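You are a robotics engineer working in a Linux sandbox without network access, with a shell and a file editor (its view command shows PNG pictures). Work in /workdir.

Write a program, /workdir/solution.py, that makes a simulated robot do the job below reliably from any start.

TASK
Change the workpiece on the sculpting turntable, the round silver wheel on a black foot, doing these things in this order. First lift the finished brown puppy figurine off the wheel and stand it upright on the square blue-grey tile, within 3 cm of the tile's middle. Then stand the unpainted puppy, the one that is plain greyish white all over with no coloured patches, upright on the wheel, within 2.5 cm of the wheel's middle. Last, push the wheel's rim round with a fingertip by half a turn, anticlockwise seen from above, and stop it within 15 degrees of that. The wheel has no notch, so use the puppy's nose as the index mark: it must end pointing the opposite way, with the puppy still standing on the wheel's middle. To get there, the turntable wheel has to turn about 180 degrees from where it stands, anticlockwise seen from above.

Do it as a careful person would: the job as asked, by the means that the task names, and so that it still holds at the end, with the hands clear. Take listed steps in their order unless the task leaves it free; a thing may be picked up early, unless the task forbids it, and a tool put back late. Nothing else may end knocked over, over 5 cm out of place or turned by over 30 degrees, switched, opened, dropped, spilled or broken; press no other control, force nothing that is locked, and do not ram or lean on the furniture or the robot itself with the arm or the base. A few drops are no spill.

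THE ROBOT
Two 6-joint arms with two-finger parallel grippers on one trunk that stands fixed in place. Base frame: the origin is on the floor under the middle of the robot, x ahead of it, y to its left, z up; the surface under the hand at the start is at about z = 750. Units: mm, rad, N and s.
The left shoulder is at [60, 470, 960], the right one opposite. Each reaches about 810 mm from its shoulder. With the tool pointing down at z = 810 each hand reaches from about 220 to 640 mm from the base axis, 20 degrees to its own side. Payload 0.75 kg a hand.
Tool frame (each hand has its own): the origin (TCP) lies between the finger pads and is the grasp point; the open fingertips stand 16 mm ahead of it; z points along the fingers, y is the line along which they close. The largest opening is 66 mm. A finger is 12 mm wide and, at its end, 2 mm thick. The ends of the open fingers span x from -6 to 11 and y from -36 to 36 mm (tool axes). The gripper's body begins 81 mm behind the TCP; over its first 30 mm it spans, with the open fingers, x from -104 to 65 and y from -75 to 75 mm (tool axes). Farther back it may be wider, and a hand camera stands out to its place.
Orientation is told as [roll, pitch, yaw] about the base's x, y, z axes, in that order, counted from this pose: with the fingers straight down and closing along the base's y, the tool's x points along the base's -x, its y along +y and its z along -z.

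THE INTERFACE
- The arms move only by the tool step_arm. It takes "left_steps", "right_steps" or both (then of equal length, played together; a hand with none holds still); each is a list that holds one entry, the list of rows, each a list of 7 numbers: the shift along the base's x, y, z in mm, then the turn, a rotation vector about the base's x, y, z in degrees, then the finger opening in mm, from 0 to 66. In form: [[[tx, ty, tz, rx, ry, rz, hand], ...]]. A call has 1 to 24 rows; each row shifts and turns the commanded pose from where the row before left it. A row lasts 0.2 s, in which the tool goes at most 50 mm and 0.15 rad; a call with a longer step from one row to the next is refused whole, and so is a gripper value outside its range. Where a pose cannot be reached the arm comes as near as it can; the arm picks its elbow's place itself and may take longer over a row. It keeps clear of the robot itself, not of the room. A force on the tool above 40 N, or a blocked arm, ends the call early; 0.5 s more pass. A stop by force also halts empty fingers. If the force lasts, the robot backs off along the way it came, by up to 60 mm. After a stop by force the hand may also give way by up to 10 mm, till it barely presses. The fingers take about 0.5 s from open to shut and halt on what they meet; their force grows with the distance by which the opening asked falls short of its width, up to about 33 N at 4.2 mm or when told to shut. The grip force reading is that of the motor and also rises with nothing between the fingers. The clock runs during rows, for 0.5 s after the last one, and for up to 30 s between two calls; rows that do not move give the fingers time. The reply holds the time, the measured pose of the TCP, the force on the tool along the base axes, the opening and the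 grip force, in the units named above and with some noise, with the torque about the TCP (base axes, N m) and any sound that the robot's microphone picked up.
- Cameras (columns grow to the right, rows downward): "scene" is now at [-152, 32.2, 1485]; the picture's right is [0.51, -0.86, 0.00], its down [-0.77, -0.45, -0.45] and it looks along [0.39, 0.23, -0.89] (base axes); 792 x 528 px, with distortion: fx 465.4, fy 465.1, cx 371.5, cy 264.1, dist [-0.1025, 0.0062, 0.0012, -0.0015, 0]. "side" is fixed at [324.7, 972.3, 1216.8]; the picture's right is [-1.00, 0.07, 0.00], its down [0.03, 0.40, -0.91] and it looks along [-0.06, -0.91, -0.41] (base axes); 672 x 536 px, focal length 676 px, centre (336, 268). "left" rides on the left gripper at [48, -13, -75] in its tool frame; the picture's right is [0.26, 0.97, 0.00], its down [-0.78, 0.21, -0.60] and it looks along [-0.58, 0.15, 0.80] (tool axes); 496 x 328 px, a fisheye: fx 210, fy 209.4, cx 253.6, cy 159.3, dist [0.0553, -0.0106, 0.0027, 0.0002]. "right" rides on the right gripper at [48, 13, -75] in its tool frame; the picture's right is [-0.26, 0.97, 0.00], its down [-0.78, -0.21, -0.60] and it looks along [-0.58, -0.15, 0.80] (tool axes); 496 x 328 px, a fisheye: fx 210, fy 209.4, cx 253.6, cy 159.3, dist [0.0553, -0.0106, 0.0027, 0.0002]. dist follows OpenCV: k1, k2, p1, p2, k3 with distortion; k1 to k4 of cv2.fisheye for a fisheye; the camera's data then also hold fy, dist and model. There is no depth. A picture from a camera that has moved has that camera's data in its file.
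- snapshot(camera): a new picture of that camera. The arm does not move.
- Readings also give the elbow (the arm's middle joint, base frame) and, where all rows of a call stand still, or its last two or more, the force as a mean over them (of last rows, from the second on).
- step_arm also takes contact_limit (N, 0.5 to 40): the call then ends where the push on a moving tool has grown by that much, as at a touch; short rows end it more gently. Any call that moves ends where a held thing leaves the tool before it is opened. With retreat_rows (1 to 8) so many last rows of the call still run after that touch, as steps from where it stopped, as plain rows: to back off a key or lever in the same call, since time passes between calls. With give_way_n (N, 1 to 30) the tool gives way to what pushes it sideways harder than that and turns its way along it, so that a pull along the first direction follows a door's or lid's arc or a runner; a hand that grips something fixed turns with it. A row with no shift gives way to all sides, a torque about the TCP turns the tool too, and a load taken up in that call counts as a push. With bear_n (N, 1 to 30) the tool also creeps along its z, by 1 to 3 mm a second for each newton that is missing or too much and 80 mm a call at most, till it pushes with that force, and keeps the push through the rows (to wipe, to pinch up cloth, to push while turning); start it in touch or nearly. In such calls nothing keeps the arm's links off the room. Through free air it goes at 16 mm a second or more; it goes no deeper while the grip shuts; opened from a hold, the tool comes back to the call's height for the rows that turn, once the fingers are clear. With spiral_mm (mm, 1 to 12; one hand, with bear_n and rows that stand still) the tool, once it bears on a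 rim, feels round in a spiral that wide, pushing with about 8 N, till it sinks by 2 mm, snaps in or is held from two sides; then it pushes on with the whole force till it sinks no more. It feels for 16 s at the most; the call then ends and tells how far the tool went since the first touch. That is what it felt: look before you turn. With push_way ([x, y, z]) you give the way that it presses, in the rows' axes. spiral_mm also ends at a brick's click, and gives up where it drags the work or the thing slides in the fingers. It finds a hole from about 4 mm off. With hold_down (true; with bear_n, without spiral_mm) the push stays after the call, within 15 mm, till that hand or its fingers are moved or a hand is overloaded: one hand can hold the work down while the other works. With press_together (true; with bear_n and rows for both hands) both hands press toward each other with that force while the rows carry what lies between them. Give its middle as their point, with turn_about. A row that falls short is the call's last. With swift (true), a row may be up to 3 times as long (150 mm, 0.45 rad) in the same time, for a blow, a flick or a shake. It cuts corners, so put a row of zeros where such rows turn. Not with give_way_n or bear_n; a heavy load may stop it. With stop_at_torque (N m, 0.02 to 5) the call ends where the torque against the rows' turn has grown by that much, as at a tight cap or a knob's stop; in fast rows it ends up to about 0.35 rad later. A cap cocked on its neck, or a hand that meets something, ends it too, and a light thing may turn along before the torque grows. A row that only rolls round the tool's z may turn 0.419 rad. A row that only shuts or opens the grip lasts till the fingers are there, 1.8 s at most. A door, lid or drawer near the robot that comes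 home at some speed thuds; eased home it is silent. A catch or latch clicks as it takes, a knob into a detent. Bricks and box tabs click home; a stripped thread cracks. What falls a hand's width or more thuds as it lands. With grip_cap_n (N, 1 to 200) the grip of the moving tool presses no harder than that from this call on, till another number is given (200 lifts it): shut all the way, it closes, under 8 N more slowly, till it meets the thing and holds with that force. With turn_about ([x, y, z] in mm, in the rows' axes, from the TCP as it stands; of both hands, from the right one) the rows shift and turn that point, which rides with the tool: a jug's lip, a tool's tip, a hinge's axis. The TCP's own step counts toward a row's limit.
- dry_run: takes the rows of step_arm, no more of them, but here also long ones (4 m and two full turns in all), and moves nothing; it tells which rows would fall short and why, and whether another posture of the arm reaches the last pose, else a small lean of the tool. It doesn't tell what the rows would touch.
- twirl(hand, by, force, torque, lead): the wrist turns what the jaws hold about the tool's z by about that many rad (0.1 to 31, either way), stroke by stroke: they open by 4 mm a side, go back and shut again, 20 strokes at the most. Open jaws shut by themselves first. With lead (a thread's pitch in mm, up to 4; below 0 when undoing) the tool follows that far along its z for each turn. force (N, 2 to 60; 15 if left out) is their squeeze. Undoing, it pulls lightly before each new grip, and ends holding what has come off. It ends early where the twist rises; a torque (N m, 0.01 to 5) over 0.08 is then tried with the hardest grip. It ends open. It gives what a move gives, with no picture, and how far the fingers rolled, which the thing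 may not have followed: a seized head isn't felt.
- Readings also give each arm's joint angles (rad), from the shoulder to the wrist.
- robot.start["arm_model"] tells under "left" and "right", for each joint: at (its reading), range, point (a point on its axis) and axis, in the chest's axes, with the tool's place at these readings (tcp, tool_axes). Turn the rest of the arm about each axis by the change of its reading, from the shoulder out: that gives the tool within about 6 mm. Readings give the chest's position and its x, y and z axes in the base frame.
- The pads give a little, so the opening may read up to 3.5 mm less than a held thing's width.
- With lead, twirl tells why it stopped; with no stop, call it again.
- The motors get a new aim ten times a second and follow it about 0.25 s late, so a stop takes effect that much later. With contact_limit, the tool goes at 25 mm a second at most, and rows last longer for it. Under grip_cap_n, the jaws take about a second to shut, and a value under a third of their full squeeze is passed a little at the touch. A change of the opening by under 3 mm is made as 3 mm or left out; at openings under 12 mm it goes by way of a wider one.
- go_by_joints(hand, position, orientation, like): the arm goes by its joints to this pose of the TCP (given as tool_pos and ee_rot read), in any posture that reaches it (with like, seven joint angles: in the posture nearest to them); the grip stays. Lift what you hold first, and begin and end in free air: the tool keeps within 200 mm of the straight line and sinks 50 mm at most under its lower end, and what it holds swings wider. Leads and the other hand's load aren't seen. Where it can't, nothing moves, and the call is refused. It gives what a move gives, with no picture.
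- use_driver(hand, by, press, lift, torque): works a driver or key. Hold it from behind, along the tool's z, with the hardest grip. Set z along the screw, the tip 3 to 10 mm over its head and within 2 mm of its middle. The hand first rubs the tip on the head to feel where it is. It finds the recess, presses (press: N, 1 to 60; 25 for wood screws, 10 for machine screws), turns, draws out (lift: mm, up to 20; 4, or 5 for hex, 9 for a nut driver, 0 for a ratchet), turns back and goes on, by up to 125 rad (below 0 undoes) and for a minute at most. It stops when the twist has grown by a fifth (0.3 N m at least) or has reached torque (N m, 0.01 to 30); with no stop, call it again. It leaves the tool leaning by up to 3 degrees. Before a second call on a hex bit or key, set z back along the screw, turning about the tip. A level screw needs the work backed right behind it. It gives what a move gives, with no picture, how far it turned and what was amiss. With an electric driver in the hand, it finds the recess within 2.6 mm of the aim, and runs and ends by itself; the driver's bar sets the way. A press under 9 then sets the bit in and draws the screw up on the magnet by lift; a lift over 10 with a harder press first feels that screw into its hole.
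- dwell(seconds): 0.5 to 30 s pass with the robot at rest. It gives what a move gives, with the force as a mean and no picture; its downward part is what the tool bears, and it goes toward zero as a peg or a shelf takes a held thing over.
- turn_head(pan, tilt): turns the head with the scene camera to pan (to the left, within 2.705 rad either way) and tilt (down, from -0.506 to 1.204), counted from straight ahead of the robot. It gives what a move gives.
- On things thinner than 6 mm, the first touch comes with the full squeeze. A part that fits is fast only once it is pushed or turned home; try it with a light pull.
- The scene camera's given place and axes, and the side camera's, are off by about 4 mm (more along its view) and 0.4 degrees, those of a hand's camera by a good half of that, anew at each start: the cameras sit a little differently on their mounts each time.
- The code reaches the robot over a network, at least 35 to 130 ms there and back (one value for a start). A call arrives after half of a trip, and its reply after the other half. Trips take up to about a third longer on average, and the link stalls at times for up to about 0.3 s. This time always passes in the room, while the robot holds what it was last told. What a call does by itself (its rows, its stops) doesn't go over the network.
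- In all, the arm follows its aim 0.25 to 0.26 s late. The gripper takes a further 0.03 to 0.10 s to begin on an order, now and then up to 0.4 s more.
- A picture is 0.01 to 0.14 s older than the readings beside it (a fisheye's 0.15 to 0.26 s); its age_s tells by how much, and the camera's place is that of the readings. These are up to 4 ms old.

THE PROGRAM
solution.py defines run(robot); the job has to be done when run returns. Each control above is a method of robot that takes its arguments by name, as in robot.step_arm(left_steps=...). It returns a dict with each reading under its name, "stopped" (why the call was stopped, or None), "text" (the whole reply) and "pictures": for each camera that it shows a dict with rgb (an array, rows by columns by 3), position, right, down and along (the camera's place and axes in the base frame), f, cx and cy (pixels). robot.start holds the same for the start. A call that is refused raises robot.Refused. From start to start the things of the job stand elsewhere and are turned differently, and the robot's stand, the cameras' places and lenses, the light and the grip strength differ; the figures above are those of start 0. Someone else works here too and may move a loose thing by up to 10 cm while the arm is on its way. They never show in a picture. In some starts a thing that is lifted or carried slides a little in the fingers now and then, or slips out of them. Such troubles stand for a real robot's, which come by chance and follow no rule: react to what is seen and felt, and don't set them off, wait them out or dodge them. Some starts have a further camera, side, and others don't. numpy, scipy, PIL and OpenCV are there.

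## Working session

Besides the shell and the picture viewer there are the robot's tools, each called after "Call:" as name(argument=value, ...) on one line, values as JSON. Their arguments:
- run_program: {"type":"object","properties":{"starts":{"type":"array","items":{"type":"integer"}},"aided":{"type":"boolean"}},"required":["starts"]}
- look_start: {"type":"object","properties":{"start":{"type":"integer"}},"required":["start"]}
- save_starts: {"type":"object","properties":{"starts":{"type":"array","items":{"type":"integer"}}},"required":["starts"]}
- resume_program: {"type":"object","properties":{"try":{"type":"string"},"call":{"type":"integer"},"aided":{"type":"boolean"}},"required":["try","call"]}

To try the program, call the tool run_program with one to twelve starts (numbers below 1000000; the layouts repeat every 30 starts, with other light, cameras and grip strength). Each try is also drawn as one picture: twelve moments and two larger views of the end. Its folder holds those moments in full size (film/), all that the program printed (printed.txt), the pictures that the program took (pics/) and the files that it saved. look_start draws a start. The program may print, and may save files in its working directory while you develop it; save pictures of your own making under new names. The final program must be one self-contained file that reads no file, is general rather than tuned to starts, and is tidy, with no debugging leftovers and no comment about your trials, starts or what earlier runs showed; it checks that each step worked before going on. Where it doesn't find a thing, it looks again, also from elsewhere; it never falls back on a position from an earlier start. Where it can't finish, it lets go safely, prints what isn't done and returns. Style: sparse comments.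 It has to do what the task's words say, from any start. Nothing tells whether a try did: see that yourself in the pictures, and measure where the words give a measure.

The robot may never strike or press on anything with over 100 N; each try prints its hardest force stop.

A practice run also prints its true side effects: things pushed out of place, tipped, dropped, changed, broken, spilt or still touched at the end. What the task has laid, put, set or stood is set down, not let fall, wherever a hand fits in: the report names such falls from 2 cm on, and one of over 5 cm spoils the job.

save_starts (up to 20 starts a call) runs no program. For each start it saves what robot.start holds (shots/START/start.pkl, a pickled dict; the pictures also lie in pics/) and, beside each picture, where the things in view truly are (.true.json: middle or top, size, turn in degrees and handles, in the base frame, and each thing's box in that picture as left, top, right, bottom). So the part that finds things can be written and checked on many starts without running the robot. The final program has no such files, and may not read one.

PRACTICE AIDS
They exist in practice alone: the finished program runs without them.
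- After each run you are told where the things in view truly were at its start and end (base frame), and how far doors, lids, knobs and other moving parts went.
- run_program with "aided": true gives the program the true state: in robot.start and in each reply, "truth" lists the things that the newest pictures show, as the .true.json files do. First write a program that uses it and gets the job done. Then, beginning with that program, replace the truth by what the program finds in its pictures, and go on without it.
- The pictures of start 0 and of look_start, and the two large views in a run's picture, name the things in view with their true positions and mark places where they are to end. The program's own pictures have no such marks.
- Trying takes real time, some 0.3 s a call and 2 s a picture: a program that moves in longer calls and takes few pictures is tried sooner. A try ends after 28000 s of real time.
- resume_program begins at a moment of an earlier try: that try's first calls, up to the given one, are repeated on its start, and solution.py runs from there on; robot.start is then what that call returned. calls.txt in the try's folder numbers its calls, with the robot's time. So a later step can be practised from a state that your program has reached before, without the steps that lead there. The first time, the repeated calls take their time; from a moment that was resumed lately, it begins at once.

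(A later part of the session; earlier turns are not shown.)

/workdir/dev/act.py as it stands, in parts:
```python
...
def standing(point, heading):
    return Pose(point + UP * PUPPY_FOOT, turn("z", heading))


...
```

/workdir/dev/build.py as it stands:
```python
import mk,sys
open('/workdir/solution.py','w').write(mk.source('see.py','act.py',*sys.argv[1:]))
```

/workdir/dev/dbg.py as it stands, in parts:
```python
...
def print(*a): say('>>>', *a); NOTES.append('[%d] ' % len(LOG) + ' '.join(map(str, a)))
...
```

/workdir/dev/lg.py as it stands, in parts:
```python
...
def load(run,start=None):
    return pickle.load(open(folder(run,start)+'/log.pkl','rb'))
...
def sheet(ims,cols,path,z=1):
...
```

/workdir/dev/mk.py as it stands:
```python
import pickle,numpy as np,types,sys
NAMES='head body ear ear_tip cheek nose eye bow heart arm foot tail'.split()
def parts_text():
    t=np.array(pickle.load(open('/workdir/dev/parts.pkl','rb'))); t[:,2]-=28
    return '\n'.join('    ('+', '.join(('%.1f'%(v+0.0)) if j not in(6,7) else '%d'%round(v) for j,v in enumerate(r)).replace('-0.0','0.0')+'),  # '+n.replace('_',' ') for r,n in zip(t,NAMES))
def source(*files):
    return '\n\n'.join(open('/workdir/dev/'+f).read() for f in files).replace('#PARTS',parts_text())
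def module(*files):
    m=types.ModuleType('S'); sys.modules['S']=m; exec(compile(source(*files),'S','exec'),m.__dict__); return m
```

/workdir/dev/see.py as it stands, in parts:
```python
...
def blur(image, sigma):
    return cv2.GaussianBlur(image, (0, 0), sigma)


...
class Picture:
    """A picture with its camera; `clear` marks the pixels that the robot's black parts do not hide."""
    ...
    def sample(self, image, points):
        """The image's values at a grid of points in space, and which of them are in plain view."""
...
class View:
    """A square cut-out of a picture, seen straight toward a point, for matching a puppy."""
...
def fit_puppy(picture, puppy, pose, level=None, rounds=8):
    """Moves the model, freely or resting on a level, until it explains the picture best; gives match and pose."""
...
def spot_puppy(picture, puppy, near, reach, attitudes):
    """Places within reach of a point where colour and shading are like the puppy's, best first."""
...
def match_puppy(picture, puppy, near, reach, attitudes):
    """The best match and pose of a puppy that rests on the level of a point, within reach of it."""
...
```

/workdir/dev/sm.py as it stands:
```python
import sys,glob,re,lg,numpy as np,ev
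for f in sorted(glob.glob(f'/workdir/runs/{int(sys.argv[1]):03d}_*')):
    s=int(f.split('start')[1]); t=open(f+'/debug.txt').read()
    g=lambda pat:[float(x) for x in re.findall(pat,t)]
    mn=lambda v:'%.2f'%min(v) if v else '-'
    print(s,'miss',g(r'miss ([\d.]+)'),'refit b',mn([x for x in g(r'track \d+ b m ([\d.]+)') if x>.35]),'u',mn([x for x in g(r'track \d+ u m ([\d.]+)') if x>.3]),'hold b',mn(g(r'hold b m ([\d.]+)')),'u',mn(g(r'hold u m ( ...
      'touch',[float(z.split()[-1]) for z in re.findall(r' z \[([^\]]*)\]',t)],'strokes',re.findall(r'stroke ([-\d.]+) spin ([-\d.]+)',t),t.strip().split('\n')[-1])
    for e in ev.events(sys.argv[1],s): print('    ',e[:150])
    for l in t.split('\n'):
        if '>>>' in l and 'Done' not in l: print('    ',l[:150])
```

```bash
cd /workdir/dev; for s in 23 20 27 24; do echo == $s; grep -E "plan|track 8|BALK|>>>" ../runs/026_start$s/debug.txt | sed -E 's/ true \[.*//' | cut -c1-90 | tr '\n' ';' | fold -w 250; echo; done; python sm.py 26 | cut -c1-260 | grep -v ">>>"
```

```text
== 23
[6] plan left [428.4  40.2 827.4] yaw -90 lean 10 54;[28] plan left [421.   42.2 827.2] yaw -90 lean 5 54;[30] track 8 b m 0.91;[33] track 8 b m 0.87;[33] FORCED BALK;[35] >>> Looking again: the brown puppy is not between the fingers as expected;[38]
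 plan left [428.4  40.1 828. ] yaw -89 lean 20 54;[41] plan left [421.5  41.6 828. ] yaw -90 lean 20 54;[44] track 8 b m 0.87;[47] track 8 b m 0.91;[47] FORCED BALK;[49] >>> Looking again: the brown puppy is not between the fingers as expected;[53] p
lan left [428.4  40.2 828.8] yaw -89 lean 35 54;[57] plan left [421.   42.4 828.8] yaw -90 lean 35 54;[60] track 8 b m 0.90;[63] track 8 b m 0.90;[123] plan right [ 296.3 -213.5  787.3] yaw 149 lean 25 54;[127] plan right [ 296.7 -212.3  787.3] yaw 1
50 lean 25 54;[130] track 8 u m 0.64;[133] track 8 u m 0.66;[133] FORCED BALK;[135] >>> Looking again: the unpainted puppy is not between the fingers as expected;[142] plan right [ 303.8 -213.7  788.1] yaw 150 lean 40 54;[147] plan right [ 297.2 -212
.   788.1] yaw 149 lean 40 54;[149] track 8 u m 0.66;[151] track 8 u m 0.52;[151] FORCED BALK;[153] >>> Looking again: the unpainted puppy is not between the fingers as expected;[160] plan right [ 303.8 -214.   787.3] yaw 151 lean 25 54;[165] plan ri
ght [ 297.1 -212.3  787.3] yaw 150 lean 25 54;[169] track 8 u m 0.63;[172] track 8 u m 0.65;[266] >>> Done.;
== 20
[4] plan left [418.4 -55.5 828.5] yaw -89 lean 30 54;[29] plan left [415.8 -53.6 828.5] yaw -90 lean 30 54;[32] track 8 b m 0.88;[34] track 8 b m 0.88;[34] FORCED BALK;[36] >>> Looking again: the brown puppy is not between the fingers as expected;[42
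] plan left [418.4 -55.3 828.5] yaw -89 lean 30 54;[46] plan left [415.8 -53.3 828.5] yaw -91 lean 30 54;[49] track 8 b m 0.86;[52] track 8 b m 0.88;[52] FORCED BALK;[54] >>> Looking again: the brown puppy is not between the fingers as expected;[58] 
plan left [418.1 -55.1 829.3] yaw -89 lean 45 54;[62] plan left [415.5 -52.8 829.3] yaw -90 lean 45 54;[65] track 8 b m 0.87;[67] track 8 b m 0.79;[102] plan right [ 284.6 -231.8  786.7] yaw 138 lean 15 54;[125] >>> Looking again: the unpainted puppy
 is not where it was;[130] plan right [ 367.7 -257.9  786.7] yaw -44 lean 15 54;[134] plan right [ 365.  -256.7  786.7] yaw -45 lean 15 54;[138] track 8 u m 0.63;[140] track 8 u m 0.69;[140] FORCED BALK;[142] >>> Looking again: the unpainted puppy is
 not between the fingers as expected;[146] plan right [ 363.2 -253.4  786.7] yaw 135 lean 15 54;[151] plan right [ 361.5 -252.1  786.7] yaw 136 lean 15 54;[153] track 8 u m 0.66;[155] track 8 u m 0.72;[155] FORCED BALK;[157] >>> Looking again: the un
painted puppy is not between the fingers as expected;[162] plan right [ 367.7 -257.9  785.9] yaw -44 lean 0 54;[166] plan right [ 365.3 -256.5  785.9] yaw -44 lean 0 54;[170] track 8 u m 0.65;[173] track 8 u m 0.63;[272] >>> Done.;
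== 27
[4] plan left [412.4 -48.7 828.3] yaw -89 lean 25 54;[27] plan left [411.4 -55.6 828.5] yaw -90 lean 30 54;[30] track 8 b m 0.83;[33] track 8 b m 0.89;[33] FORCED BALK;[35] >>> Looking again: the brown puppy is not between the fingers as expected;[39
] plan left [412.4 -48.7 828.3] yaw -89 lean 25 54;[42] plan left [411.6 -55.8 828.5] yaw -90 lean 30 54;[45] track 8 b m 0.83;[48] track 8 b m 0.89;[48] FORCED BALK;[50] >>> Looking again: the brown puppy is not between the fingers as expected;[54] 
plan left [412.4 -48.4 829.3] yaw -89 lean 45 54;[58] plan left [411.5 -54.3 829.3] yaw -90 lean 45 54;[64] track 8 b m 0.85;[67] track 8 b m 0.86;[100] plan right [ 468.6 -188.8  786.7] yaw -9 lean 15 54;[122] plan right [ 473.7 -186.2  786.7] yaw -
9 lean 15 54;[128] track 8 u m 0.70;[131] track 8 u m 0.56;[131] FORCED BALK;[133] >>> Looking again: the unpainted puppy is not between the fingers as expected;[137] plan right [ 462.4 -187.8  786.7] yaw 169 lean 15 54;[142] plan right [ 468.2 -184.
2  786.7] yaw 171 lean 15 54;[144] track 8 u m 0.65;[147] track 8 u m 0.68;[147] FORCED BALK;[149] >>> Looking again: the unpainted puppy is not between the fingers as expected;[154] plan right [ 468.5 -188.8  785.9] yaw -9 lean 0 54;[158] plan right
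 [ 473.6 -186.2  785.9] yaw -8 lean 0 54;[162] track 8 u m 0.67;[165] track 8 u m 0.71;[253] >>> Done.;
== 24
[4] plan left [424.2 -48.6 828.5] yaw -90 lean 30 54;[28] plan left [424.4 -53.4 828.5] yaw -90 lean 30 54;[31] track 8 b m 0.88;[33] track 8 b m 0.91;[33] FORCED BALK;[35] >>> Looking again: the brown puppy is not between the fingers as expected;[39
] plan right [424.2 -42.6 829.1] yaw 89 lean 40 54;[63] plan right [422.1 -47.7 829.1] yaw 88 lean 40 54;[67] track 8 b m 0.83;[70] track 8 b m 0.84;[70] FORCED BALK;[72] >>> Looking again: the brown puppy is not between the fingers as expected;[76] 
plan left [424.1 -48.6 828.5] yaw -90 lean 30 54;[79] plan left [424.1 -52.1 828.5] yaw -90 lean 30 54;[85] track 8 b m 0.90;[88] track 8 b m 0.86;[119] plan right [ 314.7 -100.4  786.7] yaw 119 lean 15 54;[123] plan right [ 313.7 -105.6  786.7] yaw 
116 lean 15 54;[128] track 8 u m 0.69;[131] track 8 u m 0.81;[131] FORCED BALK;[133] >>> Looking again: the unpainted puppy is not between the fingers as expected;[137] plan right [ 317.8 -106.   786.4] yaw -60 lean 10 54;[140] plan right [ 316.  -11
1.2  786.2] yaw -62 lean 5 54;[142] track 8 u m 0.63;[146] track 8 u m 0.54;[146] FORCED BALK;[148] >>> Looking again: the unpainted puppy is not between the fingers as expected;[152] plan right [ 314.8 -100.5  785.9] yaw 119 lean 0 54;[156] plan rig
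ht [ 314.1 -105.8  785.9] yaw 116 lean 0 54;[159] track 8 u m 0.78;[162] track 8 u m 0.71;[268] >>> Done.;
20 miss [1.0, 0.8] refit b 0.79 u 0.63 hold b 0.82 u 0.69 touch [0.6, -0.0, 1.4, 1.5, 1.4] strokes [('60.6', '56.1'), ('60.2', '115.4'), ('60.9', '175.3')] [272] cpu 46
     [122-123] unpainted puppy figurine [ 285. -232.  776.] -41.0 -> [ 359. -253.  776.] -43.0 tilt 0 hand 103 t=216.4
23 miss [1.7, 0.8] refit b 0.87 u 0.35 hold b 0.75 u 0.49 touch [-0.0, 3.0, 2.4, 2.4, 2.3] strokes [('60.8', '56.8'), ('62.3', '117.2'), ('64.9', '179.0')] [266] cpu 79
24 miss [1.6, 1.2] refit b 0.83 u 0.54 hold b 0.71 u 0.54 touch [0.6, -0.2, 2.3, 2.7, 2.4] strokes [('61.1', '58.4'), ('60.6', '121.2'), ('57.0', '179.9')] [268] cpu 40
27 miss [2.5, 0.8] refit b 0.83 u 0.56 hold b 0.84 u 0.52 touch [-0.7, 0.8, 2.6, 3.0, 2.6] strokes [('60.0', '61.5'), ('59.1', '121.1'), ('56.7', '178.2')] [253] cpu 38
```

```bash
cd /workdir/dev; sed -n '22,75p' ../runs/026_start23/debug.txt | cut -c1-170
```

```text
[49]   ! pick Setback the brown puppy is not between the fingers as expected
[49] >>> Looking again: the brown puppy is not between the fingers as expected
[53] survey m 0.88..0.89(20) cpu 17 wheel err [ 9.  -6.5  0. ] tile err [ 8. -6.  0.] spin 0.0 turned 0.0 
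      b true [418.0, 50.0, 817.0] tilt 0 err [10.9 -6.8 -0.4] dh 0.2 mytilt 0.0 
      u true [298.0, -205.0, 776.0] tilt 0 err [  6.6 -10.9  -0.4] dh 0.1 mytilt 0.0
[53] plan left [428.4  40.2 828.8] yaw -89 lean 35 54
[57] track 25 b m 0.88 true [418.0, 50.0, 817.0] tilt 0 err [ 3.5 -4.6 -0.4] dh -0.9 mytilt 0.0
[57] plan left [421.   42.4 828.8] yaw -90 lean 35 54
[60] track 8 b m 0.90 true [418.0, 50.0, 817.0] tilt 0 err [ 3.6 -4.8 -0.4] dh -0.9 mytilt 0.0
[63] track 8 b m 0.90 true [418.0, 50.0, 817.0] tilt 0 err [ 3.9 -5.2 -0.4] dh 0.2 mytilt 0.0
[64] picked head [ 3.3 -0.9 -0.7] open 25.2 true [420.0, 50.0, 817.0] tilt 0 err [ 1.9 -5.2 -0.4] dh 0.2 mytilt 0.0 spin -0.0
[66] hold b m 0.91 open 24.9 chg [ 0.9  1.7 -0.9  0.3  0.   0.4] head [ 4.2  0.7 -1.5] true [425.0, 46.0, 838.0] tilt 2 err [ 3.6 -4.5  0.8] dh -0.3 mytilt 2.3
[68] hold b m 0.77 open 24.9 chg [ 0.2 -0.  -0.3  0.1 -1.1 -0.5] head [ 4.6  0.7 -2. ] true [331.0, 210.0, 849.0] tilt 3 err [ 3.7 -4.4 -0.8] dh -0.4 mytilt 3.8
[68] goal True wheel err [ 9.  -6.5  0. ] tile err [ 6. -4.  0.] spin -0.0 turned 0.0
[68] over [331.6 205.5 793.8] yaw -135 lean 34
[71] hold b m 0.75 open 24.9 chg [-0.  -0.1  0.3  0.2  1.   0.3] head [ 4.4  0.7 -1.6] true [332.0, 213.0, 804.0] tilt 1 err [ 3.8 -4.2 -0.7] dh -0.6 mytilt 0.9
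[82] touch [-4.3  1.9] z [ 9.   9.5  9.   7.6  5.6  2.9  2.1  0.5  0.5 -0.  -0. ] Fz [ 5.5  5.7  8.3 10.2 13.1] spin -0.0
[87] set true [337.0, 210.0, 782.0] tilt 0 err [-1.  -2.  -0.4] dh -1.0 mytilt 0.0 spin -0.0
[96] new [[372.0, 224.0, 770.0], [420.0, 32.0, 811.0], [596.0, 224.0, 770.0]]
[115] cal right 7 [ 0.3 -0.2  0.6 -4.8  0.5 -2. ] [ 49.   12.3 -75.5] miss 0.8 wheel err [  6.9 -10.9   0. ] tile err [ 8. -6.  0.] spin -0.0 turned 0.0
[123] track 12 u m 0.77 true [298.0, -205.0, 776.0] tilt 0 err [  0.8 -10.5  -0.4] dh -1.5 mytilt 0.0
[123] track 12 u m 0.66 true [298.0, -205.0, 776.0] tilt 0 err [ 0.3 -9.8 -0.4] dh -1.9 mytilt 0.0
[123] track 12 u m 0.77 true [298.0, -205.0, 776.0] tilt 0 err [ 0.9 -9.7 -0.4] dh -0.4 mytilt 0.0
[123] track 12 u m 0.35 true [298.0, -205.0, 776.0] tilt 0 err [-12.3  -1.2 -10.3] dh 165.3 mytilt 86.1
[123] track 12 u m 0.30 true [298.0, -205.0, 776.0] tilt 0 err [-13.5 -12.6 -10.3] dh 161.5 mytilt 86.0
[123] track 12 u m 0.23 true [298.0, -205.0, 776.0] tilt 0 err [ -7.1   4.5 -10.3] dh 155.7 mytilt 86.1
[123] track 12 u m 0.77 true [298.0, -205.0, 776.0] tilt 0 err [  0.8 -10.5  -0.4] dh -1.5 mytilt 0.0
[123] track 12 u m 0.66 true [298.0, -205.0, 776.0] tilt 0 err [ 0.3 -9.8 -0.4] dh -1.8 mytilt 0.0
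[123] track 12 u m 0.77 true [298.0, -205.0, 776.0] tilt 0 err [ 0.9 -9.7 -0.4] dh -0.4 mytilt 0.0
[123] track 12 u m 0.77 true [298.0, -205.0, 776.0] tilt 0 err [  0.8 -10.5  -0.4] dh -1.5 mytilt 0.0
[123] track 12 u m 0.66 true [298.0, -205.0, 776.0] tilt 0 err [ 0.3 -9.8 -0.4] dh -1.9 mytilt 0.0
[123] track 12 u m 0.77 true [298.0, -205.0, 776.0] tilt 0 err [ 0.9 -9.7 -0.4] dh -0.5 mytilt 0.0
[123] track 12 u m 0.39 true [298.0, -205.0, 776.0] tilt 0 err [ 38.6  14.3 -10.3] dh -150.4 mytilt 86.1
[123] track 12 u m 0.02 true [298.0, -205.0, 776.0] tilt 0 err [ 26.1  22.2 -10.3] dh -149.6 mytilt 86.1
[123] track 12 u m 0.37 true [298.0, -205.0, 776.0] tilt 0 err [ 27.1  22.6 -10.3] dh -150.1 mytilt 86.1
[123] examine u [ 304.7 -215.9  778. ] 50 True true [298.0, -205.0, 776.0] tilt 0 err [  0.8 -10.5  -0.4] dh -1.5 mytilt 0.0
[123] survey  cpu 55 wheel err [  6.9 -10.9   0. ] tile err [ 8. -6.  0.] spin -0.0 turned 0.0 
      b true [337.0, 210.0, 782.0] tilt 0 err [ 9.7 -3.6 -0.4] dh 0.9 mytilt 0.0 
      u true [298.0, -205.0, 776.0] tilt 0 err [  0.8 -10.5  -0.4] dh -1.5 mytilt 0.0
[123] plan right [ 296.3 -213.5  787.3] yaw 149 lean 25 54
[127] track 25 u m 0.62 true [298.0, -205.0, 776.0] tilt 0 err [ 1.2 -9.3 -0.4] dh -0.3 mytilt 0.0
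[127] plan right [ 296.7 -212.3  787.3] yaw 150 lean 25 54
[130] track 8 u m 0.64 true [298.0, -205.0, 776.0] tilt 0 err [ 0.9 -9.6 -0.4] dh 0.1 mytilt 0.0
[133] track 8 u m 0.66 true [298.0, -205.0, 776.0] tilt 0 err [ 1.7 -9.8 -0.4] dh -1.2 mytilt 0.0
[133] FORCED BALK
[135]   ! pick Setback the unpainted puppy is not between the fingers as expected
[135] >>> Looking again: the unpainted puppy is not between the fingers as expected
[142] survey m 0.80..0.82(48) cpu 62 wheel err [ 9.  -6.5  0. ] tile err [ 8. -6.  0.] spin -0.0 turned 0.0 
      b true [337.0, 210.0, 782.0] tilt 0 err [ 9.8 -3.8 -0.4] dh -0.3 mytilt 0.0 
      u true [298.0, -205.0, 776.0] tilt 0 err [  8.1 -10.6  -0.4] dh -0.2 mytilt 0.0
[142] plan right [ 303.8 -213.7  788.1] yaw 150 lean 40 54
[147] track 25 u m 0.64 true [298.0, -205.0, 776.0] tilt 0 err [ 1.4 -9.  -0.4] dh -1.8 mytilt 0.0
[147] plan right [ 297.2 -212.   788.1] yaw 149 lean 40 54
[149] track 8 u m 0.66 true [298.0, -205.0, 776.0] tilt 0 err [ 1.9 -9.4 -0.4] dh -1.6 mytilt 0.0
```

```bash
cd /workdir/dev; cat > t43.py <<'EOF'
import mk,lg,pickle,numpy as np,cv2,sys
S=mk.module('see.py','act.py')
np.set_printoptions(precision=2,suppress=True)
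st,L=lg.load(26,23); ims=[]
for i,(n,_,k,r) in enumerate(L[:165]):
    if n=='snapshot' and k['camera']=='scene':
        p=S.Picture(r['pictures']['scene']); at=np.array([304.7,-215.9,750.])
        m,pose=S.fit_puppy(p,S.WHITE,S.standing(at,-119),750.)
        sp=S.spot_puppy(p,S.WHITE,at,45,S.STANDING)
        v=S.View(p,S.WHITE,pose.origin,50,1.6); c=S.blur(p.sample(p.tint,v.points)[0],6/v.step); h=len(c)//2
        print(i+1,'fit %.2f'%m,'spot %.2f'%sp[0][0],sp[0][1].origin,'match %.2f'%S.match_puppy(p,S.WHITE,at,45,S.STANDING)[0],'grey %.2f'%p.grey,'tint',c[h,h],'min',c[...,0].min().round(2))
        ims.append(p.sample(p.rgb,v.points)[0])
lg.sheet(ims,7,'v.png',3)
EOF
python t43.py
```

```text
4 fit 0.59 spot 0.56 [ 304.7 -215.9  778. ] match 0.58 grey -0.12 tint [-0.19 -0.12] min -0.24
6 fit 0.63 spot 0.62 [ 304.7 -215.9  778. ] match 0.63 grey -0.09 tint [-0.19 -0.12] min -0.24
38 fit 0.60 spot 0.60 [ 304.7 -215.9  778. ] match 0.60 grey -0.12 tint [-0.18 -0.12] min -0.24
53 fit 0.60 spot 0.61 [ 304.7 -215.9  778. ] match 0.60 grey -0.12 tint [-0.18 -0.12] min -0.24
92 fit 0.60 spot 0.61 [ 304.7 -215.9  778. ] match 0.60 grey -0.12 tint [-0.18 -0.12] min -0.24
94 fit 0.57 spot 0.58 [ 306.51 -215.71  778.  ] match 0.56 grey -0.09 tint [-0.19 -0.12] min -0.24
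96 fit 0.58 spot 0.61 [ 304.7 -215.9  778. ] match 0.59 grey -0.10 tint [-0.19 -0.12] min -0.24
140 fit 0.56 spot 0.57 [ 302.83 -215.65  778.  ] match 0.55 grey -0.12 tint [-0.19 -0.12] min -0.24
142 fit 0.66 spot 0.60 [ 306.51 -215.71  778.  ] match 0.66 grey -0.09 tint [-0.19 -0.12] min -0.23
158 fit 0.52 spot 0.51 [ 304.7 -215.9  778. ] match 0.52 grey -0.12 tint [-0.19 -0.12] min -0.24
160 fit 0.63 spot 0.61 [ 306.51 -215.71  778.  ] match 0.62 grey -0.09 tint [-0.18 -0.12] min -0.24
```

View /workdir/dev/v.png

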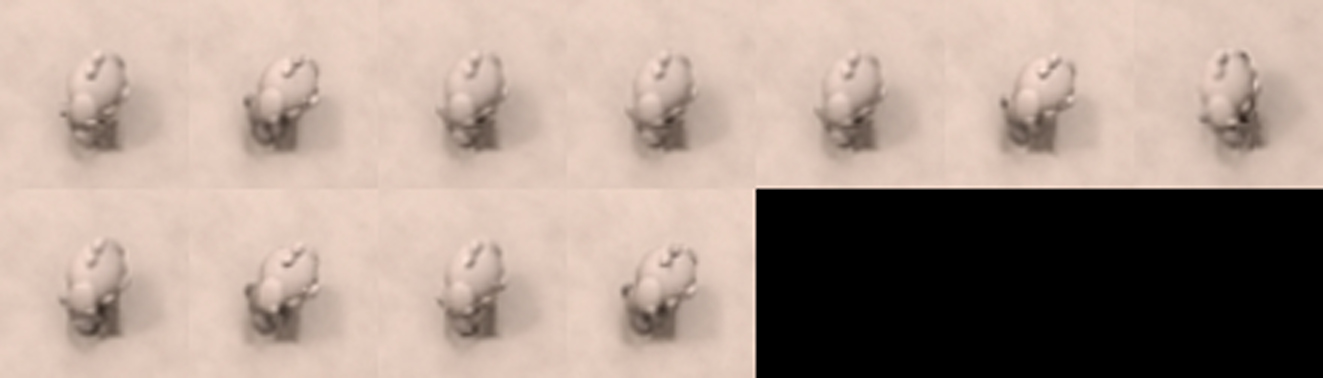

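```bash
cd /workdir/dev; cp act.py act_v6.py; python build.py; cp ../solution.py final_v6.py; python -m py_compile ../solution.py; diff final_v5.py final_v6.py; grep -cE "pickle|open\(|truth|traceback|BALK\b" ../solution.py; python -c "print([(s,s%30) for s in (1013,2024,3035,4046,5057,6068,7079,8090,9101,10112,11123,12134)])"
```

```text
635,636c635,636
<     def picture(self):
<         """The hand camera's picture. The fingers are masked by their shape: what they hold looks as dark."""
---
>     def picture(self, dark=True):
>         """The hand camera's picture. The fingers are masked by their shape: a dark thing between them looks alike."""
639c639,640
<         picture = picture.masked(hand.at(BETWEEN_FINGERS), clear=1)
---
>         if dark:
>             picture = picture.masked(hand.at(BETWEEN_FINGERS), clear=1)
769a771
>         self.balked = []  # grasps that were given up at the last look
1028a1031
>             cost += 10 * sum(np.linalg.norm(hand.to(other)) < 13 for other in self.balked)
1048c1051
<             self.watch(arm.picture(), puppy)
---
>             self.watch(arm.picture(dark=puppy == BROWN), puppy)
1054c1057
<             match, pose = self.track(arm.picture(), puppy, self.puppies[puppy], 8)
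---
>             match, pose = self.track(arm.picture(dark=puppy == BROWN), puppy, self.puppies[puppy], 8)
1055a1059
>                 self.balked.append(hand)
1057c1061
<                 raise Setback(f"the {puppy} has been moved")
---
>                 raise Setback(f"the {puppy} is not between the fingers as expected")
0
[(1013, 23), (2024, 14), (3035, 5), (4046, 26), (5057, 17), (6068, 8), (7079, 29), (8090, 20), (9101, 11), (10112, 2), (11123, 23), (12134, 14)]
```

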